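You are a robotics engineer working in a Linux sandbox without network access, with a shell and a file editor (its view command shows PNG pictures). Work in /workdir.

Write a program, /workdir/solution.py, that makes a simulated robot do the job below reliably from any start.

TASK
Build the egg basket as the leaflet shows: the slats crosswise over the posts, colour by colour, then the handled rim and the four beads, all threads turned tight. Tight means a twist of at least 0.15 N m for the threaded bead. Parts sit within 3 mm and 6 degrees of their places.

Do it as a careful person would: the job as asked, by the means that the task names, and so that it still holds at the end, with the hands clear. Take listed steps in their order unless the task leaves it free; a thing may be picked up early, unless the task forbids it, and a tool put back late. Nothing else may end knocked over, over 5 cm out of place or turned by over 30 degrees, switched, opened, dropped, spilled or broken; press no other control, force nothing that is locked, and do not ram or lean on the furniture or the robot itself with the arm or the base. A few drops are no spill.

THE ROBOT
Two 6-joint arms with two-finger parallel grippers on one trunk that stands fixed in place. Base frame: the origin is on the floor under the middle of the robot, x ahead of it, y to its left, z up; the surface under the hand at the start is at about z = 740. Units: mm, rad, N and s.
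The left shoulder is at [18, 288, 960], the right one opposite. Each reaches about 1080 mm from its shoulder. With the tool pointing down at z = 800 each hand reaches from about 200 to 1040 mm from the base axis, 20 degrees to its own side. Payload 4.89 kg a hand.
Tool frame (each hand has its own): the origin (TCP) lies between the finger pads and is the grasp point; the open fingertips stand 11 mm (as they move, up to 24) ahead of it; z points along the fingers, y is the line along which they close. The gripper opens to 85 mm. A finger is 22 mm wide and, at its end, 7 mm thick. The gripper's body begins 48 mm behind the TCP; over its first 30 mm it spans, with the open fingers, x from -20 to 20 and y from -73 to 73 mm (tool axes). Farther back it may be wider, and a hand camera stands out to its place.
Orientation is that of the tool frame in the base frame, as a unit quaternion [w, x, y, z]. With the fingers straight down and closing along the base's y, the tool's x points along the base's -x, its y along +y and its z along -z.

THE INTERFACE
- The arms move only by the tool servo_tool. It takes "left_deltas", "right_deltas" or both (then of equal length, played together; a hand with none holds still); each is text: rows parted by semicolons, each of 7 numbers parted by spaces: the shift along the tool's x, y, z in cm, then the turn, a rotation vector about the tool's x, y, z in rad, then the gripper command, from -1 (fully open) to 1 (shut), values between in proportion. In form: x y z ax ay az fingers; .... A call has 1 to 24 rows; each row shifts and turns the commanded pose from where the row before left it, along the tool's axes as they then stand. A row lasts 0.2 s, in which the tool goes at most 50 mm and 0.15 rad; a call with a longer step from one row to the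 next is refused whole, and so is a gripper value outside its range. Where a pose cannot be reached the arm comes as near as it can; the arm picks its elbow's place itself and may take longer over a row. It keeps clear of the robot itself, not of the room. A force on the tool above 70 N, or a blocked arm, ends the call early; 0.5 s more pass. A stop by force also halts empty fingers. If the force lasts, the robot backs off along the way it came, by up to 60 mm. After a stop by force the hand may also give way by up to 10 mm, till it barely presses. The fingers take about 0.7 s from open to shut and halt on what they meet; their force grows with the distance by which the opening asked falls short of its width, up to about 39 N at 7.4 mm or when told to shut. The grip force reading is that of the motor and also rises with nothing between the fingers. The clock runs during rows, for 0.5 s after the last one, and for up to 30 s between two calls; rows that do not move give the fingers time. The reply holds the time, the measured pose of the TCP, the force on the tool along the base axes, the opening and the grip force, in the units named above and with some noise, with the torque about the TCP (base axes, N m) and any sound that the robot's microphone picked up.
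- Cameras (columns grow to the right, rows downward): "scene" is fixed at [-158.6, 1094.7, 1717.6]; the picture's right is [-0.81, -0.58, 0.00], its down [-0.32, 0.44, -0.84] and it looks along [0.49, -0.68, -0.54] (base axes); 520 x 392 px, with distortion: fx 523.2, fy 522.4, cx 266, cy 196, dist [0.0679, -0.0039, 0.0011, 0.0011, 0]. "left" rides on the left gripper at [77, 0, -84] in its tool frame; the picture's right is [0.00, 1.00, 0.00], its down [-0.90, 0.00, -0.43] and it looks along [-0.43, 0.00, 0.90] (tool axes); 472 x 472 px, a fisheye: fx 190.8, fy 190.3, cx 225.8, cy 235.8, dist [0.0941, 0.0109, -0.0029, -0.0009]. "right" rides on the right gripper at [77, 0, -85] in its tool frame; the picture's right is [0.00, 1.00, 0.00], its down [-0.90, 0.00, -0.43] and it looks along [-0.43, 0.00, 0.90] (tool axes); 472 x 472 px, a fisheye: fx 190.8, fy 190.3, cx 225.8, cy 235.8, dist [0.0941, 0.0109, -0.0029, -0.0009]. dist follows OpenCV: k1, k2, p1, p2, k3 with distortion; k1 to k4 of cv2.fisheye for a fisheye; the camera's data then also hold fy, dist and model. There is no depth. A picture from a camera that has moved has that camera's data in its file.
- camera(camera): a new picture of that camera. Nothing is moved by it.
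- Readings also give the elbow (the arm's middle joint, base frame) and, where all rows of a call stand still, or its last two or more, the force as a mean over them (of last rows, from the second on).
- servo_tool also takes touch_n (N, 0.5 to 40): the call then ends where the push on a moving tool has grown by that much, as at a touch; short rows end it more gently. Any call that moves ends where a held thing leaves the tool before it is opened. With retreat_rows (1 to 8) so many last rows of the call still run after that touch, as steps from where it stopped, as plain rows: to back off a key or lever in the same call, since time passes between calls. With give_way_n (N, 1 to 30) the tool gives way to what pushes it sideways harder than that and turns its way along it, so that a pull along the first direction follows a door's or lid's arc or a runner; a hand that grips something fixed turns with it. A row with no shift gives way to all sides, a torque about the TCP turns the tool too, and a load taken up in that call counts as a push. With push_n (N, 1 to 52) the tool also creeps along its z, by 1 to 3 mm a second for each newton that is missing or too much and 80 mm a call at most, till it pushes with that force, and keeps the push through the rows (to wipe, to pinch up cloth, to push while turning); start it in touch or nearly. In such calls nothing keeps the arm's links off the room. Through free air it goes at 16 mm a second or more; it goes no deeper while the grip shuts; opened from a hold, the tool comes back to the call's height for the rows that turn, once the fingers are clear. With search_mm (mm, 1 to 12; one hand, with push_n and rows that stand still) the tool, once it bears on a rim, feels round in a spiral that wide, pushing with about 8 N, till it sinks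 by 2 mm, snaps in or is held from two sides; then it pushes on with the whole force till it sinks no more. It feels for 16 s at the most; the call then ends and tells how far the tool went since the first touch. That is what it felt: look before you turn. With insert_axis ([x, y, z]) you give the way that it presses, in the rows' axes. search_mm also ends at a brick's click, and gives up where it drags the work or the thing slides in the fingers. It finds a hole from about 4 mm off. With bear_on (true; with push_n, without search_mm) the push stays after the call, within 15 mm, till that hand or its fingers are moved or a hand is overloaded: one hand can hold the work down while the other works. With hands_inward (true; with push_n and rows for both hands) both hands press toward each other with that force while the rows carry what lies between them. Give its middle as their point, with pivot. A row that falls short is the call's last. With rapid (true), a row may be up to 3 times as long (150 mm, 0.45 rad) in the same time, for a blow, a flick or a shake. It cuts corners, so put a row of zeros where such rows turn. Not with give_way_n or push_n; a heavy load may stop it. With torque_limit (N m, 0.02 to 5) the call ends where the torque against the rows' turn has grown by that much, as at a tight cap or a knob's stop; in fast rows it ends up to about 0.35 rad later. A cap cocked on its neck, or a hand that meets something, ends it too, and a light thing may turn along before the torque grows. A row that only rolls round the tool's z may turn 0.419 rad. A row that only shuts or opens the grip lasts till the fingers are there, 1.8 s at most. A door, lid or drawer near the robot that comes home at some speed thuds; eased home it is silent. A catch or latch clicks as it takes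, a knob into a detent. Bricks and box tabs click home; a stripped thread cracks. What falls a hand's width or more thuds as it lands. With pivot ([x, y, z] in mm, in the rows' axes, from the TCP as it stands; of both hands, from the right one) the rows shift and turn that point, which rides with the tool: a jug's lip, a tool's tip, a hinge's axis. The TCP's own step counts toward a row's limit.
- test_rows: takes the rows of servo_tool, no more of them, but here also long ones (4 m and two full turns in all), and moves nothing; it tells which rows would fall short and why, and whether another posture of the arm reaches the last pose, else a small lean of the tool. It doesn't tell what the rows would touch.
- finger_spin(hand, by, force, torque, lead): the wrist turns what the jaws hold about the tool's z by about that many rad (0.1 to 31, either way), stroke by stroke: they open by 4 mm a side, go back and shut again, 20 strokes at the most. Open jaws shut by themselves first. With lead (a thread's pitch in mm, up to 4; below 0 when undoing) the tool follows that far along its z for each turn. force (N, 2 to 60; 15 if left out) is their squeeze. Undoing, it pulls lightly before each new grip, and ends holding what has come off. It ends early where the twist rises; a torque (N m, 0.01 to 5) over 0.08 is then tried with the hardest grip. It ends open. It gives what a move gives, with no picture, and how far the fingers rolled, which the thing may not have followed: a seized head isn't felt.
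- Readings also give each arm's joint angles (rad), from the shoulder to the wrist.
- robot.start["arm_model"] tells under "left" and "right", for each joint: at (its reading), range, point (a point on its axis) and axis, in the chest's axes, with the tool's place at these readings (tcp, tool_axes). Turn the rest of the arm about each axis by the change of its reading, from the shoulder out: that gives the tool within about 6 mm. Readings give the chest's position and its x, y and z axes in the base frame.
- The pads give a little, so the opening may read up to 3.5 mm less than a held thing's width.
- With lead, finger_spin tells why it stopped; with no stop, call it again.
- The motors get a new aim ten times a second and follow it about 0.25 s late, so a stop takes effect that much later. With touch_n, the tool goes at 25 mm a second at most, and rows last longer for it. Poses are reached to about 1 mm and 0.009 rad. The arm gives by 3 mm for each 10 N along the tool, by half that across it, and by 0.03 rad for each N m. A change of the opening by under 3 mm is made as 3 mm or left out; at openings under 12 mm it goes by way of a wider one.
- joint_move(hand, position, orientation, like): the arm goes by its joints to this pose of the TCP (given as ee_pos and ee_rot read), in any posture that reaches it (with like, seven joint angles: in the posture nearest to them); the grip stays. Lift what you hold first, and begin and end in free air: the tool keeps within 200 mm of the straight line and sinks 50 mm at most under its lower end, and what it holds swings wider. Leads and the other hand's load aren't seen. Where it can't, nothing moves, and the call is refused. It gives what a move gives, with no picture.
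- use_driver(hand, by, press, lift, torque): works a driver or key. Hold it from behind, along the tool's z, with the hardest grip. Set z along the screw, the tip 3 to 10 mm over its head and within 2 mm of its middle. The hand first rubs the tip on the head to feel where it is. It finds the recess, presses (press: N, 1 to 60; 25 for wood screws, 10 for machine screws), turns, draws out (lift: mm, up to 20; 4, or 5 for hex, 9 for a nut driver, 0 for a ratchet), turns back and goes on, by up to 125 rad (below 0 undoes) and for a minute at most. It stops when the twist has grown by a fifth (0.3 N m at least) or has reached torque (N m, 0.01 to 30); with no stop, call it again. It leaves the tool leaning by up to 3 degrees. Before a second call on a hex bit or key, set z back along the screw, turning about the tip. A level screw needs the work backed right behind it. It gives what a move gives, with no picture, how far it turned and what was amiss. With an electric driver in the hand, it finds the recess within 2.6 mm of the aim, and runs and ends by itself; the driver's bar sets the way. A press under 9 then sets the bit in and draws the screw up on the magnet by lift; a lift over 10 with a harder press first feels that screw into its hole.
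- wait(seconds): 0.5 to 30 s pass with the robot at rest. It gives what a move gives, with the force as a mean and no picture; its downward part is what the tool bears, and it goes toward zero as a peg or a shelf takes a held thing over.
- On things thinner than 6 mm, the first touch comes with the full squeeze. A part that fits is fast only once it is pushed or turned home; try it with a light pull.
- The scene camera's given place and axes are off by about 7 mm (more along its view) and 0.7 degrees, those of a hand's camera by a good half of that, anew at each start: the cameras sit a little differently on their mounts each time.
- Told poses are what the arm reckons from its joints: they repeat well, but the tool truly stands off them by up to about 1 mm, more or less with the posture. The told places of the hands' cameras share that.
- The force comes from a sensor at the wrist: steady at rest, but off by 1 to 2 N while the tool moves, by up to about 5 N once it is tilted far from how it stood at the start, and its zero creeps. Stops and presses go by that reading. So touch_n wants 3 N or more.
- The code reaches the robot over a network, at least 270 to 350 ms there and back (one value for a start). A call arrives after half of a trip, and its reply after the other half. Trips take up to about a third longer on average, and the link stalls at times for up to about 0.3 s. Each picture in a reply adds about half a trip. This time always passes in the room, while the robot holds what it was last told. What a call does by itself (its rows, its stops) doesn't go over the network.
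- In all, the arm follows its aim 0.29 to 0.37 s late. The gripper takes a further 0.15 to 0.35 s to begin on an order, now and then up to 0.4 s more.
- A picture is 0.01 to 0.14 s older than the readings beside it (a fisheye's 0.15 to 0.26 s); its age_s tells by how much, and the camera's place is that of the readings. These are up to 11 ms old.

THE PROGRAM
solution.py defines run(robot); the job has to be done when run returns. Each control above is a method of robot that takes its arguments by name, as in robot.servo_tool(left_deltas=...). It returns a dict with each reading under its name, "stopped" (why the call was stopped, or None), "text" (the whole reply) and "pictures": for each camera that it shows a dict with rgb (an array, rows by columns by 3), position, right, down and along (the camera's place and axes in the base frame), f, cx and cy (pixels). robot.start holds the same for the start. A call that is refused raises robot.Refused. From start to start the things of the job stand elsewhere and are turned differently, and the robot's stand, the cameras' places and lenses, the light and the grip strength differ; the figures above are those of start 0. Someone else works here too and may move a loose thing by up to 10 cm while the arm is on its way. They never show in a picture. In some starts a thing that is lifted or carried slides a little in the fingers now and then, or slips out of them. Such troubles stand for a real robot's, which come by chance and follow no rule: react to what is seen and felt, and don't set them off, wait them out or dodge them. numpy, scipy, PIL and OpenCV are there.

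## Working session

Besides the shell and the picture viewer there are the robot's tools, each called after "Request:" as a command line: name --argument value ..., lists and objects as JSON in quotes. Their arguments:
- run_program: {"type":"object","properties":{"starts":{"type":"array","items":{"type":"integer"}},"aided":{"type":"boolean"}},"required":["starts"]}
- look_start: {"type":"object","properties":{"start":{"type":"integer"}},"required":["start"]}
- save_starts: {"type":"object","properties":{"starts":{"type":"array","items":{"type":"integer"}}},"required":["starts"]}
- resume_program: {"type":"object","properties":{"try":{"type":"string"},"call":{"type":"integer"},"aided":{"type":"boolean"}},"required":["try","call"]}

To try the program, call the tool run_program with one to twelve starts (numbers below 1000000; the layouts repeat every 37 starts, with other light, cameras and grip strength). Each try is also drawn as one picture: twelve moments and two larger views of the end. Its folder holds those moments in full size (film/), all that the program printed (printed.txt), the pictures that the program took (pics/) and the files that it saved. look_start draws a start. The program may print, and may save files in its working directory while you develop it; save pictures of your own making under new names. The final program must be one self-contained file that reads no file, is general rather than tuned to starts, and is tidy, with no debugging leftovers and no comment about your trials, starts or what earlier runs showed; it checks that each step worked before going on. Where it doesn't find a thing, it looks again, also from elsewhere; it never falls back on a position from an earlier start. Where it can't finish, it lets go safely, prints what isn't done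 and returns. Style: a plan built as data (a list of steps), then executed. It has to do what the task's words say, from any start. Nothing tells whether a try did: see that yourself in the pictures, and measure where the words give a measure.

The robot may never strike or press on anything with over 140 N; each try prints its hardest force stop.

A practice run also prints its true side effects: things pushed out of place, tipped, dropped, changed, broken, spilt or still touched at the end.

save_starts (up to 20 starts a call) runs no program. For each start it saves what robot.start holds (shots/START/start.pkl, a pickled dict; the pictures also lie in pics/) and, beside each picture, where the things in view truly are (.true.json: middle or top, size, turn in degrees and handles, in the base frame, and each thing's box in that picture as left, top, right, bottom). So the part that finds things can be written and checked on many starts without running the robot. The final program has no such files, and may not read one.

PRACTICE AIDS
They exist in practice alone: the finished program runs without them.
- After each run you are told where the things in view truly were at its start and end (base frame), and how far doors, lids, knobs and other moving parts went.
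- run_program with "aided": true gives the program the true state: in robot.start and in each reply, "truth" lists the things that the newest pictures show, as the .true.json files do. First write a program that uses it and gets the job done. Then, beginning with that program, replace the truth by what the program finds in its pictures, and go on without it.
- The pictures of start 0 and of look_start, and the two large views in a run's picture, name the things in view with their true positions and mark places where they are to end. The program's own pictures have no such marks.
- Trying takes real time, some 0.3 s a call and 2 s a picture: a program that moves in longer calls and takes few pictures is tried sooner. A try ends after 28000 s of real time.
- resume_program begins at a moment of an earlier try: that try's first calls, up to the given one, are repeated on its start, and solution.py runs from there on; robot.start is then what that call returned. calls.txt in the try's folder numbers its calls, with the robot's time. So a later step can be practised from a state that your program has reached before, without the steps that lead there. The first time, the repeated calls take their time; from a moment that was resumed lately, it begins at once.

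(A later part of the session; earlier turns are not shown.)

```bash
cd /workdir && cat src/f_job.py
```

```text
# ---------------------------------------------------------------- the job

NOMINAL_TABLE = 740.0
KIT = [(SLAT, "green", 2), (SLAT, "yellow", 2), (SLAT, "pink", 2), (RIM, "white", 1), (BEAD, "blue", 4)]
SURVEY_POSES = [(600, 250, 260, 0.0), (760, 330, 320, 0.45), (720, 50, 320, 0.45)]  # x, y, height, lean
CALIBRATION_POSES = [(-50, 50, 210, 1.0), (0, 0, 125, 1.8), (0, 0, 125, 0.0), (0, 0, 125, -1.8), (50, -50, 210, -1.0)]
WIDE_REACHES = (6.0, 4.0, 2.5, 1.5, 1.2)
NUDGES = [(0, 0), (8, 0), (-8, 0), (0, 8), (0, -8)]
AGREES = defaultdict(lambda: 0.65, {BEAD: 0.5})  # the share of its outline that a view must show of a part
WORK_PLACE = np.array([580.0, 0.0])
IN_HAND = {SLAT: np.array([3, 1, 2, 0.02, 0.05, 0.02]), RIM: np.array([3, 1, 2, 0.02, 0.05, 0.02]),
           BEAD: np.array([2.0, 1, 0, 0, 0, 0])}
SEATED = {SLAT: 5.0, RIM: 3.5, BEAD: 1.5}  # a part that stops higher over its seat has missed
SEARCH = [(0, 0), (0, 0), (-1.2, 0), (1.2, 0), (0, 1.2), (0, -1.2), (-1.3, 1.3), (-1.3, -1.3), (1.3, -1.3), (1.3, 1.3),
          (2.4, 0), (0, 2.4), (-2.4, 0), (0, -2.4)]

THREAD = 6.0           # a bead's thread catches this far above its seat, and sinks 1 mm a turn
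STROKE = 1.245         # the roll that the handle leaves room for
BEAD_OPENING = 34.0
SNUG = 0.16            # N m: ends the quick strokes
TIGHT = 0.15           # N m


def stroke_yaw(seat):
    """The tool's yaw, in the board's frame, at which a stroke on this seat's bead begins."""
    x, y = np.sign(seat[:2, 3])
    return y * np.radians(90 - 20 * x) + PI + STROKE / 2


class Job:
    def __init__(self, robot):
        self.robot = robot
        self.left, self.right = self.hands = [Hand(robot, name) for name in ("left", "right")]
        self.table = Table(NOMINAL_TABLE)
        self.board = None
        self.views = []
        self.surveys = 0
        self.awaited = None
        self.turns = defaultdict(float)
        self.idle_twists = defaultdict(list)  # what each wrist reads with nothing held
        self.tight = set()

    @property
    def parts(self):
        return self.table.parts

    def seated(self):
        return [part for part in self.parts if part.base is not None]

    def loose(self):
        return [part for part in self.parts if part.base is None and part is not self.board]

    @property
    def vacancy(self):
        """The part that is next to go on the basket, as it will sit there, until it does."""
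        wanted = self.awaited
        if wanted and any(part.colour == wanted.colour and apart(part.pose, wanted.pose) < 5 for part in self.seated()):
            return None
        return wanted

    def is_threaded(self, part):
        """Whether a held part is already over the studs, so that lifting it could lift the basket."""
        return (self.vacancy and apart(part.place(), self.vacancy.place()) < 4
                and part.place()[2, 3] < self.table.height + STUD_TOP - 1.5)

    def lacks(self, colour, count):
        return sum(part.colour == colour for part in self.parts) < count

    def load(self, hand):
        return next((part for part in self.parts if part.holder is hand), None)

    # ------------------------------------------------------------ getting about

    def overhead(self, hand, tool):
        """The pose, raised until the gripper and its load pass over everything.

        A bead would roll far after a fall, so it is kept as low as the things near it allow.
        """
        load = self.load(hand)
        shape, points = load and load.shape, carry(tool, gripper_points(0.0))
        if load is not None:
            points = np.vstack([points, carry(load.place(tool), shape.points)])
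        if shape is BEAD:
            tops = self.table.relief(points)
        else:
            least = self.table.height + (STUD_TOP if shape is RIM else RIM_HEIGHT)
            tops = self.table.obstacles()[:, 2].max(initial=least)
        margin = 26 if shape is SLAT else 14  # a slat may tip in the fingers
        return raised(tool, max(0.0, (tops + margin - points[:, 2]).max()))

    def rise(self, hand):
        need = self.overhead(hand, hand.aim)[2, 3] - hand.aim[2, 3]
        if need > 3:
            clear = raised(hand.aim, 3.0) if self.load(hand) else backed(hand.aim, min(need, 60.0))
            hand.go(clear, self.overhead(hand, clear), pace=20.0)

    def park(self, hand):
        rest = pointing_down(520, 480 * hand.side, self.table.height + 250)
        if hand.mismatch(rest) > 10:
            self.rise(hand)
            hand.go(rest)

    def travel(self, hand, tool, opening=None, alone=True):
        """Brings the hand to a place high over this pose, with the other hand out of the way."""
        if alone:
            self.park(self.right if hand is self.left else self.left)
        self.rise(hand)
        load = self.load(hand)
        way = hand.path(hand.aim, tool, 25.0) if load and load.shape is BEAD else [tool]
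        heights = maximum_filter1d([self.overhead(hand, pose)[2, 3] for pose in way], 5, mode="nearest")
        hand.go(*[raised(pose, height - pose[2, 3]) for pose, height in zip(way, heights)], opening=opening, rest=3)

    # ------------------------------------------------------------ seeing

    def survey(self):
        """Takes pictures of the whole table, from other places each time."""
        shift = np.array([(0, 0), (-70, 60), (30, -50), (-40, -40)][self.surveys % 4])
        yaw = (0.0, 0.4, -0.4)[self.surveys % 3]
        self.surveys += 1
        self.views = []
        for hand in self.hands:
            for x, y, height, lean in SURVEY_POSES:
                tool = pointing_down(x + shift[0], (y + shift[1]) * hand.side, self.table.height + height,
                                     yaw * hand.side, lean)
                self.travel(hand, tool, OPEN)
                self.views.append(hand.look())

    def sketch_parts(self):
        """Places the parts roughly, by their colours alone."""
        survey = Survey(self.views, self.table.height)
        self.table.parts = [Part(shape, colour, pose) for shape, colour, count in [(BOARD, "wood", 1), *KIT]
                            for pose in survey.candidates([(shape, colour, np.eye(4))], PI * (shape is not BEAD),
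                                                          count, 0.5)]
        self.table.foreign = survey.foreign(self.parts)

    def views_round(self, point, distance, count):
        for hand, tool in self.table.viewpoints(self.hands, point, distance, count):
            self.travel(hand, tool, OPEN)
            if hand.mismatch(tool) > 8:
                hand.go(tool, touch_n=5, rest=3)
            yield hand.look()

    def best_fit(self, views, part, poses, least, enough=1.0, reaches=WIDE_REACHES):
        """Fits a resting part to the views, starting from each pose in turn.

        Tells whether the views show it; if not, the part keeps its pose.
        """
        best_share, best_pose = least, part.pose
        for pose in poses:
            part.pose = pose
            fit(views, {part: ON_TABLE}, self.parts, reaches)
            share = agreement(views, part, self.parts)
            if share > best_share:
                best_share, best_pose = share, raised(part.pose, pose[2, 3] - part.pose[2, 3])
            if share > enough:
                break
        part.pose = best_pose
        return best_share > least

    def track(self, views, part):
        """Measures a part anew near its known place."""
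        return self.best_fit(views, part, [frame((x, y, 0)) @ part.pose for x, y in NUDGES], AGREES[part.shape], 0.82)

    def find_parts(self):
        survey = Survey(self.views, self.table.height)
        self.table.parts = self.seated()
        if self.awaited:
            self.find_basket(survey)
        else:
            self.find_board(survey)
        if self.vacancy and agreement(self.views, self.vacancy, self.parts) > 0.7:
            self.parts.append(self.vacancy)
        for shape, colour, count in KIT:
            for pose in survey.candidates([(shape, colour, np.eye(4))], PI * (shape is not BEAD), count + 2):
                part = Part(shape, colour, pose)
                poses = [pose, pose @ flat(0, 0, 0, PI / 2)] if shape is RIM else [pose]
                spot = pose[:2, 3]
                in_the_open = BOARD.gap(self.board.pose, spot) > 0 and self.table.foreign[cell_of(spot)] < 20
                if (in_the_open and self.lacks(colour, count)
                        and self.best_fit(self.views, part, poses, AGREES[shape] + 0.12)):
                    self.parts.append(part)
        for shape, colour, count in KIT:
            if self.lacks(colour, count) and (stray := self.find_stray(survey, shape, colour)):
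                self.parts.append(stray)
        self.table.foreign = survey.foreign(self.parts)

    def find_board(self, survey):
        """Finds the bare board, which may have fallen onto something, and takes its grain as its x axis."""
        board = Part(BOARD, "wood", np.eye(4))
        seen = self.best_fit(self.views, board, survey.candidates([(BOARD, "wood", np.eye(4))], PI / 2, 3, 0.15), 0.5)
        if not seen or agreement(self.views, board, []) < 0.75:
            board = self.find_stray(survey, BOARD, "wood") or (board if seen else None)
        if board is None:
            raise Trouble("the floor board is not to be seen")
        if survey.grain_is_crosswise(board.pose):
            board.pose = board.pose @ flat(0, 0, 0, PI / 2)
        self.board = board
        self.parts.append(board)

    def find_basket(self, survey):
        """Finds the board with what is built on it. Where a fallen part hides it, it keeps its pose for now."""
        self.parts.append(self.board)
        if not self.track(self.views, self.board):
            pieces = [(BOARD, "wood", np.eye(4))] + [(part.shape, part.colour, part.pose) for part in self.seated()]
            poses = survey.candidates(pieces, PI if self.seated() else PI / 2, 3, 0.15)
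            self.best_fit(self.views, self.board, poses + [self.board.pose], 0.5)

    def find_stray(self, survey, shape, colour):
        """Looks from close by for a part that may lie tipped over or on top of something; returns it or None."""
        known = list(self.parts)
        self.parts.append(Part(shape, colour, survey.stray_pose(shape, colour, known, self.table.foreign)))
        views = list(self.views_round(self.parts[-1].middle(), 190.0, 4))
        self.parts.pop()
        if not views:
            return None
        rough = Survey(views, self.table.height).stray_pose(shape, colour, known, self.table.foreign)
        found = [Part(shape, colour, rough @ flat(0, 0, 0, yaw)) for yaw in (0, PI / 2)]
        if shape is SLAT:  # its colour alone does not tell how far it has rolled
            _, pitch, yaw = Rotation.from_matrix(rough[:3, :3]).as_euler("xyz")
            found = [Part(form, colour, form.tipped(found[0].middle(), yaw, pitch, roll))
                     for form, roll in product((SLAT, SLAT_ON_EDGE), (0.0, 0.5, -0.5))]
        for part in found:
            fit(views, {part: ASTRAY * np.repeat([1, shape is not BEAD], 3)}, known, WIDE_REACHES)
        part = max(found, key=lambda part: agreement(views, part, known))
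        if self.vacancy and self.vacancy.colour == colour and part.fills(self.vacancy):
            return self.vacancy
        if not self.table.is_astray(part):
            part.pose = flat(*part.pose[:2, 3], self.table.height, yaw_of(part.pose))
        return part if agreement(views, part, known) > 0.5 else None

    def examine(self, bead):
        """Finds out from close by which way up a bead lies: by its hole, or else by its outline."""
        views, lead = [], 0.0
        for view in self.views_round(bead.middle(), 45.0, 3):
            views.append(view)
            if not self.track(views, bead):
                raise Trouble(f"the {bead} is not where it was")
            middle, upright = bead.middle(), bead.pose
            hole = hole_direction(view, middle)
            if hole is not None:
                bead.pose = BEAD.tipped(middle, np.arctan2(-hole[1], -hole[0]), PI if hole[2] > 0.7 else PI / 2)
                return
            lying = [BEAD.tipped(middle + 0.8 * UP, yaw, PI / 2) for yaw in np.arange(12) * PI / 6]
            hiding_hole = [pose for pose in lying
                           if all(pose[:3, 2] @ unit(middle - seen.camera[:3, 3]) < 0.5 for seen in views)]
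            lead = agreement(views, bead, self.parts, 0.6)
            self.best_fit(views, bead, hiding_hole, 0.0)
            lead -= agreement(views, bead, self.parts, 0.6)
            bead.pose, other = upright, bead.pose
            if lead > 0.08:
                break
        if lead < 0:
            bead.pose = other

    def confirm(self, hand, part):
        if not self.track([hand.look()], part):
            raise Trouble(f"the {part} is not where it was")

    # ------------------------------------------------------------ taking and leaving

    def take(self, transfer):
        hand, part, grasp = transfer.hand, transfer.part, transfer.grasp
        part.pose = transfer.start
        self.travel(hand, backed(part.pose @ grasp.tool, 60), grasp.opening)
        self.confirm(hand, part)
        hand.go(*[backed(part.pose @ grasp.tool, by) for by in (60, 35)], touch_n=5, rest=3)
        self.confirm(hand, part)
        hand.go(*[backed(part.pose @ grasp.tool, by) for by in (25, 0)], touch_n=5)
        hand.grip(0)
        if not -4.0 < hand.opening - grasp.width < 3.5:
            raise Trouble(f"the fingers closed to {hand.opening} mm on the {part}")
        part.pose, part.holder = inverse(hand.pose) @ part.pose, hand
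        self.rise(hand)

    def let_go(self, hand, part, pose, base=None):
        hand.grip(hand.opening + 15)
        part.pose, part.holder, part.base = pose, None, base
        self.rise(hand)

    def set_down(self, hand, part, goal):
        tool = goal @ inverse(part.pose)
        self.travel(hand, tool)
        for _ in range(2):
            hand.move(raised(tool, -8), touch_n=5, pace=5.0)
            if hand.pose[2, 3] < tool[2, 3] + 4:
                break
        self.check_load(hand, part)
        self.let_go(hand, part, goal)

    def check_load(self, hand, part):
        if hand.opening < 3.0:
            raise Trouble(f"the {part} slipped out of the fingers")

    def handy_places(self, part, hands, home=None):
        """Free places, near the part or near home, where these hands can take it from straight above."""
        reach = np.min([length(GRID - hand.shoulder[:2]) for hand in hands], axis=0)
        allowed = (reach < 820) & (GRID[..., 0] > 440) & (np.abs(GRID[..., 1]) < 380)
        return self.table.free_places(part, allowed, home or part.place()[:2, 3], [yaw_of(part.place())], 55.0)

    def relocate(self, part, places, turns=UPRIGHT):
        """Moves a part to one of the places; tells whether a hand could."""
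        for place in places[:30:3]:
            transfer = self.table.best_transfer(self.hands, part, resting_poses(part.shape, place, turns), MOVE)
< truncated lines 306-384 >
...e")
        height = hand.pose[2, 3] - fingertip(0.0)
        self.rise(hand)
        for part in self.parts:
            part.pose = raised(part.pose, height - self.table.height)
        self.table.height = height

    def calibrate(self, hand):
        """Finds how the hand's camera really sits, from views all round a slat."""
        slats = [part for part in self.parts if part.shape is SLAT]
        if not slats:
            raise Trouble("no slat is to be seen")
        centre = min(slats, key=lambda slat: length(slat.pose[:2, 3] - (620, 200 * hand.side)))
        heading = hand.heading(centre.pose @ DOWN)
        views = []
        for x, y, height, yaw in CALIBRATION_POSES:
            self.travel(hand, frame((x, y, height)) @ pointing_down(*centre.pose[:3, 3], heading + yaw), OPEN)
            views.append(hand.look())
        near = {part: ON_TABLE for part in self.parts
                if part.shape in (SLAT, BOARD) and apart(part.pose, centre.pose) < 220}
        far_views = [view for view in self.views if view.hand is hand] + [views[0], views[-1]]
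        fit(far_views, near, self.parts, (6.0, 4.0, 2.5), hand)
        fit(views, near, self.parts, (6.0, 4.0, 2.5, 1.5, 1.2, 1.2), hand)
        if agreement(views, centre, self.parts) < 0.65:
            hand.mount_error = np.zeros(6)
            raise Trouble(f"the {hand.name} camera's views do not agree")

    def place_board(self):
        """Sets the board square to the robot, where both hands can work on it."""
        if self.table.is_astray(self.board):
            self.set_right(self.board)
            self.recover()
        board, offset = self.board, GRID - WORK_PLACE
        board.pose = min(alike_poses(BOARD, board.pose), key=lambda pose: abs(yaw_of(pose)))
        if abs(yaw_of(board.pose)) > 0.25 or (np.abs(board.pose[:2, 3] - WORK_PLACE) > (140, 100)).any():
            allowed = (np.abs(offset) < (125, 90)).all(-1)
            if not self.relocate(board, self.table.free_places(board, allowed, WORK_PLACE, [0.0, 0.18, -0.18], 40.0)):
                raise Trouble("neither hand can move the floor board")
            board.pose = min(alike_poses(BOARD, board.pose), key=lambda pose: abs(yaw_of(pose)))

    def mount(self, shape, colour, seat):
        """Takes a loose part of this kind and puts it over the posts, unless one has dropped there."""
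        self.awaited = Part(shape, colour, raised(seat, THREAD * (shape is BEAD)), base=self.board)
        if not self.vacancy:
            return
        if shape is BEAD:
            seats = [seat @ flat(0, 0, 0, stroke_yaw(seat) - share * STROKE) for share in (0, 0.3, 0.6)]
        else:
            seats = alike_poses(shape, seat)
        transfer = self.make_ready(shape, colour, [self.board.pose @ pose for pose in seats])
        seat = inverse(self.board.pose) @ transfer.goal
        self.take(transfer)
        self.put_on(transfer.hand, transfer.part, seat)
        self.check_seated(transfer.hand, transfer.part)

    def make_ready(self, shape, colour, goals):
        """Sets stray parts right and brings a part of this kind within reach; returns the way to take it to a goal."""
        for _ in range(8):
            strays = list(filter(self.table.is_astray, self.loose()))
            if strays:
                self.set_right(max(strays, key=lambda part: part.middle()[2]))
                continue
            loose = [part for part in self.loose() if part.colour == colour]
            if not loose:
                raise Trouble(f"no {colour} {shape.name} is to be seen")
            transfers = [self.table.best_transfer(self.hands, part, goals, MOUNT) for part in loose]
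            transfer = min(filter(None, transfers), key=lambda transfer: transfer.cost, default=None)
            if transfer is None:
                loose.sort(key=lambda part: apart(part.pose, self.board.pose))
                if not (any(self.relocate(part, self.handy_places(part, self.hands)) for part in loose)
                        or any(map(self.drag_out, loose))):
                    break
                continue
            if shape is BEAD:
                self.examine(transfer.part)
            if not self.table.is_astray(transfer.part):
                return transfer
        raise Trouble(f"neither hand can take a {colour} {shape.name}")

    def sight(self, hand, part, with_board=True):
        """Measures the held part and the basket in one picture."""
        view, held = hand.look(), part.pose
        fit([view], {part: IN_HAND[part.shape]}, self.parts)
        share, slide = agreement([view], part, self.parts), abs(part.pose[0, 3] - held[0, 3])
        if (share < 0.45 or slide > 1.0) if part.shape is BEAD else share < 0.7:
            part.pose = held
            raise Trouble(f"the {part} has slid in the fingers")
        if not with_board:
            return
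        if part.shape is BEAD:  # the fingers leave little in view but the basket's side, whose edges all look alike
            seen = self.best_fit([view], self.board, [self.board.pose], 0.55, reaches=WIDE_REACHES[2:])
        else:
            seen = self.track([view], self.board)
        if not seen:
            raise Trouble("the basket is not where it was")

    def put_on(self, hand, part, seat):
        studs = STUD_TOP - seat[2, 3]
        home = THREAD if part.shape is BEAD else 0.0

        def tool(height, shift=(0, 0)):
            return frame((*shift, height)) @ self.board.pose @ seat @ inverse(part.pose)

        def height_now():
            return part.place()[2, 3] - (self.board.pose @ seat)[2, 3]

        # Straight over the basket the rim would hide it, and a bead could fall in.
        aside = (0, {SLAT: 0, RIM: 150 * hand.side, BEAD: np.copysign(35, seat[1, 3])}[part.shape])
        hover = studs + (12 if part.shape is BEAD else 26)
        self.travel(hand, tool(0, aside))
        hand.go(tool(hover, aside), touch_n=5, rest=3)
        self.sight(hand, part)
        if part.shape is RIM:
            hand.go(tool(hover), pace=25.0)
        hand.go(tool(hover), tool(studs + 6), touch_n=5 if part.shape is not RIM else 8, rest=3)
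        self.sight(hand, part, part.shape is SLAT)
        height = studs + 4
        for shift in SEARCH:
            hand.go(tool(height, shift), pace=4.0)
            hand.move(tool(home - 2.5, shift), touch_n=5, pace=2.0 if part.shape is BEAD else 4.0)
            self.check_load(hand, part)
            if height_now() < home + SEATED[part.shape]:
                break
            if shift == SEARCH[-1]:
                raise Trouble(f"the {part} does not go over the posts")
            height = height_now() + 2.0
            hand.go(raised(hand.aim, 2.0), pace=4.0, rest=3)
            if height > studs:
                self.sight(hand, part, part.shape is SLAT)
        if part.shape is BEAD:
            hand.go(tool(home - 1.5, shift), rolled(tool(home - 1.5, shift), 0.4))
        self.let_go(hand, part, raised(seat, home), self.board)

    def check_seated(self, hand, part):
        for shift in ((0, 0, 0), (-60, 60 * hand.side, 20)):
            hand.go(frame(shift) @ hand.aim)
            view = hand.look()
            self.track([view], self.board)
            if agreement([view], part, self.parts) > 0.45:
                return
        self.parts.remove(part)
        raise Trouble(f"the {part} is not on its seat")

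    def screw_down(self, seats):
        """Turns two opposite beads tight, one with each hand, so that each hand steadies the basket for the other."""
        beads, starts = {}, {}
        for hand, seat in zip(self.hands, seats):
            beads[hand] = min(self.seated(), key=lambda part: length(part.pose[:3, 3] - seat[:3, 3]))
            grasp = raised(seat, 1.0) @ flat(0, 0, 0, stroke_yaw(seat)) @ GRASPS[BEAD][0].tool
            self.travel(hand, self.board.pose @ grasp, BEAD_OPENING + 6, alone=hand is self.left)
            hand.go(raised(self.board.pose @ grasp, 45), touch_n=5, rest=3)
            self.confirm(hand, self.board)
            starts[hand] = self.board.pose @ grasp
            self.idle_twists[hand].append(hand.torque[2])
            hand.go(raised(starts[hand], 30), starts[hand], touch_n=5)
        for hand in self.hands:
            self.regrip(hand, starts[hand])
        while loose := [hand for hand in self.hands if beads[hand] not in self.tight]:
            snug = self.spin(loose, beads, starts)
            for hand in loose if snug else ():
                self.regrip(hand, starts[hand])
            for hand in snug:
                if self.tighten(hand, starts[hand]):
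                    self.tight.add(beads[hand])
                    beads[hand].pose[2, 3] = BEAD_SEAT
        play({hand: [(hand.aim, BEAD_OPENING + 4)] for hand in self.hands})
        for hand in self.hands:
            self.rise(hand)

    def regrip(self, hand, start):
        if hand.mismatch(start) > 3:
            hand.grip(BEAD_OPENING)
            hand.go(start)
        hand.grip(0)
        if not 22.0 < hand.opening < 28.0:
            raise Trouble(f"the {hand.name} hand does not hold its bead")

    def quick_strokes(self, starts, limit):
        """Three strokes by each of these hands; returns the message of a stop at the twist's limit, if any."""
        thirds = [(third, 0.0) for third in range(4)] + [(3 - third, BEAD_OPENING) for third in range(4)]
        stop = play({hand: 3 * [(rolled(start, STROKE * third / 3), opening) for third, opening in thirds]
                     for hand, start in starts.items()}, torque_limit=limit) or ""
        if stop and "torque" not in stop:
            raise Trouble(f"the strokes were stopped: {stop}")
        return stop

    def spin(self, hands, beads, starts):
        """Runs these hands' beads down some way; returns the hands whose bead may be snug."""
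        stop = self.quick_strokes({hand: starts[hand] for hand in hands}, SNUG)
        for hand in hands:
            bead = beads[hand]
            if not stop:
                self.idle_twists[hand].append(hand.torque[2])
            self.turns[bead] += (1.5 if stop else 3) * STROKE / (2 * PI)
            bead.pose[2, 3] = BEAD_SEAT + max(0.0, THREAD - self.turns[bead])
            if self.turns[bead] > THREAD + 4:
                self.turns[bead] = 0.0
                raise Trouble("a bead turns without getting tight")
        return [hand for hand in hands if hand.name in stop or self.turns[beads[hand]] > THREAD + 1]

    def tighten(self, hand, start):
        """Turns the bead on in small steps and reads the twist at rest after each; tells whether it is tight.

        A low reading says little, since the fingers may slip. The high ones must together pass the mark by a
        surplus. A weak grip only just gets there: it is helped by quick strokes, and less is asked of it.
        """
        zero, twists = np.median(self.idle_twists[hand][-10:]), []
        for surplus, helpings in ((0.08, 0), (0.08, 0), (0.04, 2), (0.02, 1), (0.005, 1)):
            for _ in range(helpings):
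                self.quick_strokes({hand: start}, 2 * TIGHT)
                self.regrip(hand, start)
            for step in range(1, 11):
                hand.go(*[rolled(start, STROKE * (step - rest) / 10) for rest in (0.5, 0)])
                twists.append(hand.torque[2] - zero)
                if sum(max(0.0, twist - TIGHT) for twist in twists) > surplus:
                    return True
                if step == 5 and max(twists) < 0.06:
                    break
            self.regrip(hand, start)
            if max(twists) < 0.06:
                break
        return False

    def check_basket(self):
        """Looks at the finished basket from both sides."""
        views = []
        for hand, x in product(self.hands, (60, -20)):
            tool = self.board.pose @ pointing_down(x, 60 * hand.side, 0, -hand.side * 1.0)
            self.travel(hand, tool, OPEN)
            views.append(hand.look())
        if not self.track(views, self.board):
            raise Trouble("the basket is not where it was")
        for bead in self.tight:
            fit(views, {bead: np.array([0, 0, 4.0, 0, 0, 0])}, self.parts)
            if agreement(views, bead, self.parts) < 0.45 or bead.pose[2, 3] > BEAD_SEAT + 3.0:
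                raise Trouble("a bead is not down on the rim")

    # ------------------------------------------------------------ running the plan

    def carry_out(self, step, tries=12):
        for attempt in range(tries):
            self.table.variety = 0.5 * max(0, attempt - 2)
            try:
                if attempt:
                    self.recover()
                step.action(*step.arguments)
                return True
            except (Trouble, self.robot.Refused) as trouble:
                print(f"{step.name}: {trouble}")
        return False

    def withdraw(self):
        for action in (self.free_hands, lambda: self.park(self.left), lambda: self.park(self.right)):
            try:
                action()
            except (Trouble, self.robot.Refused) as trouble:
                print(f"clearing the hands: {trouble}")


@dataclass
class Step:
    name: str
    action: object
    arguments: tuple = ()


def make_plan(job):
    plan = [Step("look over the table", job.look_round), Step("feel the table's height", job.feel_table)]
    plan += [Step(f"check the {hand.name} camera", job.calibrate, (hand,)) for hand in job.hands]
    plan += [Step("find the parts", job.find_parts), Step("set the floor board in place", job.place_board)]
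    for layer, colour in enumerate(("green", "yellow", "pink")):
        for which, side in (("first", 1), ("second", -1)):
            seat = flat(0, 0, BOARD_TOP + layer * SLAT_HEIGHT, layer % 2 * PI / 2) @ flat(0, side * POST, 0)
            plan.append(Step(f"lay the {which} {colour} slat", job.mount, (SLAT, colour, seat)))
    plan.append(Step("put on the handled rim", job.mount, (RIM, "white", flat(0, 0, BOARD_TOP + 3 * SLAT_HEIGHT))))
    corners = {"near left": (-POST, POST), "far right": (POST, -POST),
               "far left": (POST, POST), "near right": (-POST, -POST)}
    seats = {name: flat(x, y, BEAD_SEAT) for name, (x, y) in corners.items()}
    plan += [Step(f"start the {name} bead", job.mount, (BEAD, "blue", seat)) for name, seat in seats.items()]
    plan += [Step(f"tighten the {left} and {right} beads", job.screw_down, ((seats[left], seats[right]),))
             for left, right in (("near left", "far right"), ("far left", "near right"))]
    return plan + [Step("check the finished basket", job.check_basket)]


def run(robot):
    job = Job(robot)
    plan = make_plan(job)
    for index, step in enumerate(plan):
        if not job.carry_out(step):
            print("Not done: " + "; ".join(rest.name for rest in plan[index:]))
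            break
    else:
        print("The basket is built and all four beads are tight.")
    job.withdraw()
```

```bash
cd /workdir && sed -n 300,390p src/f_job.py
```

```text
        return self.table.free_places(part, allowed, home or part.place()[:2, 3], [yaw_of(part.place())], 55.0)

    def relocate(self, part, places, turns=UPRIGHT):
        """Moves a part to one of the places; tells whether a hand could."""
        for place in places[:30:3]:
            transfer = self.table.best_transfer(self.hands, part, resting_poses(part.shape, place, turns), MOVE)
            if transfer is not None:
                self.take(transfer)
                self.set_down(transfer.hand, part, transfer.goal)
                if part.shape is SLAT_ON_EDGE:
                    part.shape, part.pose = SLAT, place
                self.confirm(transfer.hand, part)
                return True
        return False

    def drag_out(self, part):
        """Slides a slat that the fingers cannot get round into the open; tells whether a hand could."""
        transfer = self.table.best_transfer(self.hands, part, alike_poses(part.shape, part.pose), DRAG)
        if transfer is None:
            return False
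        hand, tool, shift = transfer.hand, transfer.start @ transfer.grasp.tool, frame(self.table.way_out(part))
        self.travel(hand, tool, 0.0)
        hand.go(raised(tool, 5), touch_n=5)
        hand.move(raised(tool, -8), touch_n=4, pace=2.0)
        hand.move(shift @ hand.aim, push_n=6, pace=4.0)
        self.rise(hand)
        hand.grip(OPEN)
        part.pose = shift @ part.pose
        self.confirm(hand, part)
        return True

    def set_right(self, part):
        """Lays a stray part flat on the table, or turns it part of the way there."""
        places = self.handy_places(part, self.hands, (580.0, np.copysign(280.0, part.pose[1, 3])))
        if any(self.relocate(part, places, turns) for turns in RIGHTING[part.shape]) or self.drag_out(part):
            return
        if part.shape is BEAD:
            part.pose = BEAD.tipped(part.middle())
            if self.relocate(part, places):
                return
        raise Trouble(f"neither hand can get at the stray {part}")

    def recover(self):
        """Empties and clears both hands, then takes stock of the table anew."""
        self.free_hands()
        self.survey()
        if self.board is None:
            self.sketch_parts()
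        else:
            self.find_parts()

    def unload(self, hand, part):
        """Sets a held part down on a free place, or else leaves it on whatever lies under it."""
        hand.grip(0)
        if hand.opening > 3.0 and not self.is_threaded(part):
            try:
                return self.set_down(hand, part, self.handy_places(part, [hand])[0])
            except Trouble:
                hand.move(raised(hand.aim, self.table.height - part.place()[2, 3]), touch_n=5)
        part.pose, part.holder = flat(*part.place()[:2, 3], self.table.height, yaw_of(part.place())), None

    def free_hands(self):
        for hand in self.hands:
            if self.load(hand):
                self.unload(hand, self.load(hand))
            if hand.asked < hand.opening + 1:
                hand.grip(hand.opening + 10)
        for hand in self.hands:
            self.rise(hand)
            hand.go(raised(hand.aim, max(0.0, self.table.height + 210 - hand.aim[2, 3])), pace=20.0)

    # ------------------------------------------------------------ the steps

    def look_round(self):
        self.survey()
        self.sketch_parts()

    def feel_table(self):
        hand = self.left
        spot = self.handy_places(Part(BEAD, "", flat(*WORK_PLACE, 0)), [hand])[0]
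        tool = pointing_down(*spot[:2, 3], self.table.height + fingertip(0.0))
        self.travel(hand, tool, 0.0)
        hand.go(raised(tool, 40), touch_n=5)
        if not hand.move(raised(tool, -40), touch_n=4, pace=3.0):
            raise Trouble("the fingers did not meet the table")
        height = hand.pose[2, 3] - fingertip(0.0)
        self.rise(hand)
        for part in self.parts:
            part.pose = raised(part.pose, height - self.table.height)
        self.table.height = height
```

Request:
run_program --starts '[0,1,2,3,5,7]' --aided true

```text
start 0: the program ran to its end; ended at 476 s after 195 calls; force stops 0; side effects: none; picture: runs/021_start0/film.png
truly, at the start (base frame, mm): basket floor board middle [625.0, -1.0, 771.0], turned 25.0 degrees; basket slat middle [624.0, 125.0, 746.0], turned -175.0 degrees; basket slat middle [603.0, -286.0, 746.0], turned 74.0 degrees; basket slat middle [597.0, -130.0, 746.0], turned -9.0 degrees; basket slat middle [694.0, 292.0, 746.0], turned -24.0 degrees; basket slat middle [670.0, 189.0, 746.0], turned -15.0 degrees; basket slat middle [713.0, -194.0, 746.0], turned 6.0 degrees; handled basket rim middle [864.0, 213.0, 789.0], turned -89.0 degrees; threaded bead middle [807.0, -12.0, 752.0], turned 145.0 degrees; threaded bead middle [882.0, -43.0, 752.0], turned -159.0 degrees; threaded bead middle [871.0, -180.0, 752.0], turned -101.0 degrees; threaded bead middle [765.0, -97.0, 752.0], turned 109.0 degrees
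truly, at the end (base frame, mm): basket floor board middle [585.0, 0.0, 771.0], turned 0.0 degrees; basket slat middle [586.0, 52.0, 755.0], turned 180.0 degrees; basket slat middle [603.0, -286.0, 746.0], turned 74.0 degrees; basket slat middle [597.0, -130.0, 746.0], turned -9.0 degrees; basket slat middle [694.0, 292.0, 746.0], turned -24.0 degrees; basket slat middle [668.0, 188.0, 746.0], turned -11.0 degrees; basket slat middle [713.0, -194.0, 746.0], turned 6.0 degrees; handled basket rim middle [864.0, 213.0, 789.0], turned -89.0 degrees; threaded bead middle [807.0, -12.0, 752.0], turned 145.0 degrees; threaded bead middle [765.0, -97.0, 752.0], turned 109.0 degrees; pincushion middle [713.0, 640.0, 758.0], turned 90.0 degrees
set the floor board in place: injected
lay the first green slat: the green slat is not where it was
Not done: lay the second green slat; lay the first yellow slat; lay the second yellow slat; lay the first pink slat; lay the second pink slat; put on the handled rim; start the near left bead; start the far right bead; start the far left bead; start the near right bead; tighten the near left and far right beads; tighten the far left and near right beads; check the finished basket

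start 1: the program ran to its end; ended at 367 s after 153 calls; force stops 0; side effects: none; picture: runs/021_start1/film.png
truly, at the start (base frame, mm): basket floor board middle [692.0, -56.0, 771.0], turned -102.0 degrees; basket slat middle [596.0, 55.0, 746.0], turned 178.0 degrees; basket slat middle [642.0, -382.0, 746.0], turned -166.0 degrees; basket slat middle [711.0, -179.0, 746.0], turned 8.0 degrees; basket slat middle [562.0, 175.0, 746.0], turned 57.0 degrees; basket slat middle [776.0, 65.0, 746.0], turned 5.0 degrees; basket slat middle [686.0, -276.0, 746.0], turned 31.0 degrees; handled basket rim middle [870.0, 205.0, 789.0], turned -91.0 degrees; threaded bead middle [821.0, -112.0, 752.0], turned -132.0 degrees; threaded bead middle [840.0, -196.0, 752.0], turned 120.0 degrees; threaded bead middle [804.0, -366.0, 752.0], turned -38.0 degrees; threaded bead middle [872.0, -266.0, 752.0], turned 14.0 degrees
truly, at the end (base frame, mm): basket floor board middle [587.0, -59.0, 771.0], turned -1.0 degrees; basket slat middle [596.0, 55.0, 746.0], turned 178.0 degrees; basket slat middle [587.0, -7.0, 755.0], turned 179.0 degrees; basket slat middle [711.0, -179.0, 746.0], turned 8.0 degrees; basket slat middle [562.0, 175.0, 746.0], turned 57.0 degrees; basket slat middle [776.0, 65.0, 746.0], turned 5.0 degrees; basket slat middle [686.0, -276.0, 746.0], turned 31.0 degrees; handled basket rim middle [870.0, 205.0, 789.0], turned -91.0 degrees; threaded bead middle [813.0, -125.0, 752.0], turned -123.0 degrees; threaded bead middle [838.0, -199.0, 752.0], turned 122.0 degrees; threaded bead middle [804.0, -366.0, 752.0], turned -38.0 degrees; threaded bead middle [872.0, -266.0, 752.0], turned 14.0 degrees; pincushion middle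 [713.0, 590.0, 758.0], turned 90.0 degrees
set the floor board in place: injected
Not done: lay the second green slat; lay the first yellow slat; lay the second yellow slat; lay the first pink slat; lay the second pink slat; put on the handled rim; start the near left bead; start the far right bead; start the far left bead; start the near right bead; tighten the near left and far right beads; tighten the far left and near right beads; check the finished basket

start 2: the program ran to its end; ended at 410 s after 164 calls; force stops 0; side effects: none; picture: runs/021_start2/film.png
truly, at the start (base frame, mm): basket floor board middle [888.0, 37.0, 771.0], turned -173.0 degrees; basket slat middle [609.0, 75.0, 746.0], turned 80.0 degrees; basket slat middle [697.0, -319.0, 746.0], turned -127.0 degrees; basket slat middle [714.0, -105.0, 746.0], turned 154.0 degrees; basket slat middle [690.0, 310.0, 746.0], turned 145.0 degrees; basket slat middle [712.0, 161.0, 746.0], turned -19.0 degrees; basket slat middle [779.0, -219.0, 746.0], turned -6.0 degrees; handled basket rim middle [906.0, 264.0, 789.0], turned -86.0 degrees; threaded bead middle [818.0, -80.0, 752.0], turned 160.0 degrees; threaded bead middle [899.0, -118.0, 752.0], turned -107.0 degrees; threaded bead middle [935.0, -232.0, 752.0], turned 150.0 degrees; threaded bead middle [951.0, -77.0, 752.0], turned -66.0 degrees
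truly, at the end (base frame, mm): basket floor board middle [481.0, 76.0, 771.0], turned 180.0 degrees; basket slat middle [612.0, 74.0, 746.0], turned 80.0 degrees; basket slat middle [482.0, 127.0, 755.0], turned 180.0 degrees; basket slat middle [714.0, -105.0, 746.0], turned 154.0 degrees; basket slat middle [690.0, 310.0, 746.0], turned 145.0 degrees; basket slat middle [712.0, 161.0, 746.0], turned -19.0 degrees; basket slat middle [779.0, -219.0, 746.0], turned -6.0 degrees; handled basket rim middle [906.0, 264.0, 789.0], turned -86.0 degrees; threaded bead middle [818.0, -80.0, 752.0], turned 160.0 degrees
set the floor board in place: injected
Not done: lay the second green slat; lay the first yellow slat; lay the second yellow slat; lay the first pink slat; lay the second pink slat; put on the handled rim; start the near left bead; start the far right bead; start the far left bead; start the near right bead; tighten the near left and far right beads; tighten the far left and near right beads; check the finished basket

start 3: the program ran to its end; ended at 233 s after 105 calls; force stops 0; side effects: none; picture: runs/021_start3/film.png
truly, at the start (base frame, mm): basket floor board middle [767.0, -82.0, 771.0], turned -93.0 degrees; basket slat middle [634.0, -53.0, 746.0], turned -121.0 degrees; basket slat middle [770.0, -404.0, 746.0], turned -14.0 degrees; basket slat middle [652.0, -199.0, 746.0], turned -17.0 degrees; basket slat middle [650.0, 156.0, 746.0], turned 17.0 degrees; basket slat middle [783.0, 29.0, 746.0], turned 1.0 degrees; basket slat middle [750.0, -265.0, 746.0], turned -11.0 degrees; handled basket rim middle [957.0, 88.0, 789.0], turned -89.0 degrees; threaded bead middle [908.0, -91.0, 752.0], turned 61.0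 degrees; threaded bead middle [882.0, -202.0, 752.0], turned -43.0 degrees; threaded bead middle [889.0, -396.0, 752.0], turned -103.0 degrees; threaded bead middle [873.0, -327.0, 752.0], turned -105.0 degrees
truly, at the end (base frame, mm): basket floor board middle [509.0, 16.0, 771.0], turned -180.0 degrees; basket slat middle [634.0, -53.0, 746.0], turned -121.0 degrees; basket slat middle [509.0, 68.0, 755.0], turned 0.0 degrees; basket slat middle [659.0, -254.0, 746.0], turned 38.0 degrees; basket slat middle [650.0, 156.0, 746.0], turned 17.0 degrees; basket slat middle [783.0, 29.0, 746.0], turned 1.0 degrees; basket slat middle [751.0, -265.0, 746.0], turned -10.0 degrees; handled basket rim middle [957.0, 88.0, 789.0], turned -89.0 degrees; threaded bead middle [908.0, -91.0, 752.0], turned 61.0 degrees; threaded bead middle [882.0, -202.0, 752.0], turned -43.0 degrees; threaded bead middle [889.0, -396.0, 752.0], turned -103.0 degrees; threaded bead middle [873.0, -327.0, 752.0], turned -105.0 degrees; pincushion middle [763.0, 540.0, 758.0], turned 90.0 degrees
set the floor board in place: injected
Not done: lay the second green slat; lay the first yellow slat; lay the second yellow slat; lay the first pink slat; lay the second pink slat; put on the handled rim; start the near left bead; start the far right bead; start the far left bead; start the near right bead; tighten the near left and far right beads; tighten the far left and near right beads; check the finished basket

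start 5: the program ran to its end; ended at 360 s after 146 calls; force stops 0; side effects: none; picture: runs/021_start5/film.png
truly, at the start (base frame, mm): basket floor board middle [884.0, 60.0, 771.0], turned 180.0 degrees; basket slat middle [685.0, 90.0, 746.0], turned 155.0 degrees; basket slat middle [727.0, -311.0, 746.0], turned 9.0 degrees; basket slat middle [656.0, -122.0, 746.0], turned -24.0 degrees; basket slat middle [654.0, 289.0, 746.0], turned 11.0 degrees; basket slat middle [783.0, 235.0, 746.0], turned -3.0 degrees; basket slat middle [767.0, -224.0, 746.0], turned 6.0 degrees; handled basket rim middle [959.0, 236.0, 789.0], turned 76.0 degrees; threaded bead middle [907.0, -73.0, 752.0], turned 12.0 degrees; threaded bead middle [836.0, -96.0, 752.0], turned 99.0 degrees; threaded bead middle [757.0, -136.0, 752.0], turned -8.0 degrees; threaded bead middle [907.0, -176.0, 752.0], turned -157.0 degrees
truly, at the end (base frame, mm): basket floor board middle [524.0, 14.0, 771.0], turned 180.0 degrees; basket slat middle [685.0, 90.0, 746.0], turned 155.0 degrees; basket slat middle [525.0, 65.0, 755.0], turned 0.0 degrees; basket slat middle [656.0, -122.0, 746.0], turned -24.0 degrees; basket slat middle [654.0, 289.0, 746.0], turned 11.0 degrees; basket slat middle [783.0, 235.0, 746.0], turned -3.0 degrees; basket slat middle [767.0, -224.0, 746.0], turned 6.0 degrees; handled basket rim middle [959.0, 236.0, 789.0], turned 76.0 degrees; threaded bead middle [836.0, -96.0, 752.0], turned 99.0 degrees; threaded bead middle [757.0, -136.0, 752.0], turned -8.0 degrees
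set the floor board in place: injected
Not done: lay the second green slat; lay the first yellow slat; lay the second yellow slat; lay the first pink slat; lay the second pink slat; put on the handled rim; start the near left bead; start the far right bead; start the far left bead; start the near right bead; tighten the near left and far right beads; tighten the far left and near right beads; check the finished basket

start 7: the program ran to its end; ended at 370 s after 154 calls; force stops 0; side effects: none; picture: runs/021_start7/film.png
truly, at the start (base frame, mm): basket floor board middle [840.0, 23.0, 771.0], turned 72.0 degrees; basket slat middle [597.0, 96.0, 746.0], turned -110.0 degrees; basket slat middle [705.0, -320.0, 746.0], turned 179.0 degrees; basket slat middle [720.0, -118.0, 746.0], turned 155.0 degrees; basket slat middle [597.0, 309.0, 746.0], turned -5.0 degrees; basket slat middle [750.0, 229.0, 746.0], turned -22.0 degrees; basket slat middle [655.0, -208.0, 746.0], turned -12.0 degrees; handled basket rim middle [935.0, 247.0, 789.0], turned -99.0 degrees; threaded bead middle [830.0, -117.0, 752.0], turned 176.0 degrees; threaded bead middle [919.0, -162.0, 752.0], turned 179.0 degrees; threaded bead middle [803.0, -284.0, 752.0], turned -165.0 degrees; threaded bead middle [866.0, -193.0, 752.0], turned -102.0 degrees
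truly, at the end (base frame, mm): basket floor board middle [541.0, -74.0, 771.0], turned 179.0 degrees; basket slat middle [597.0, 96.0, 746.0], turned -110.0 degrees; basket slat middle [541.0, -21.0, 755.0], turned 179.0 degrees; basket slat middle [719.0, -119.0, 746.0], turned 154.0 degrees; basket slat middle [597.0, 309.0, 746.0], turned -5.0 degrees; basket slat middle [750.0, 229.0, 746.0], turned -22.0 degrees; basket slat middle [655.0, -208.0, 746.0], turned -12.0 degrees; handled basket rim middle [935.0, 247.0, 789.0], turned -99.0 degrees; threaded bead middle [832.0, -116.0, 752.0], turned 177.0 degrees; threaded bead middle [919.0, -162.0, 752.0], turned 179.0 degrees; threaded bead middle [803.0, -284.0, 752.0], turned -165.0 degrees; threaded bead middle [866.0, -193.0, 752.0], turned -102.0 degrees; pincushion middle [763.0, 640.0, 758.0], turned 90.0 degrees
set the floor board in place: injected
Not done: lay the second green slat; lay the first yellow slat; lay the second yellow slat; lay the first pink slat; lay the second pink slat; put on the handled rim; start the near left bead; start the far right bead; start the far left bead; start the near right bead; tighten the near left and far right beads; tighten the far left and near right beads; check the finished basket
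```

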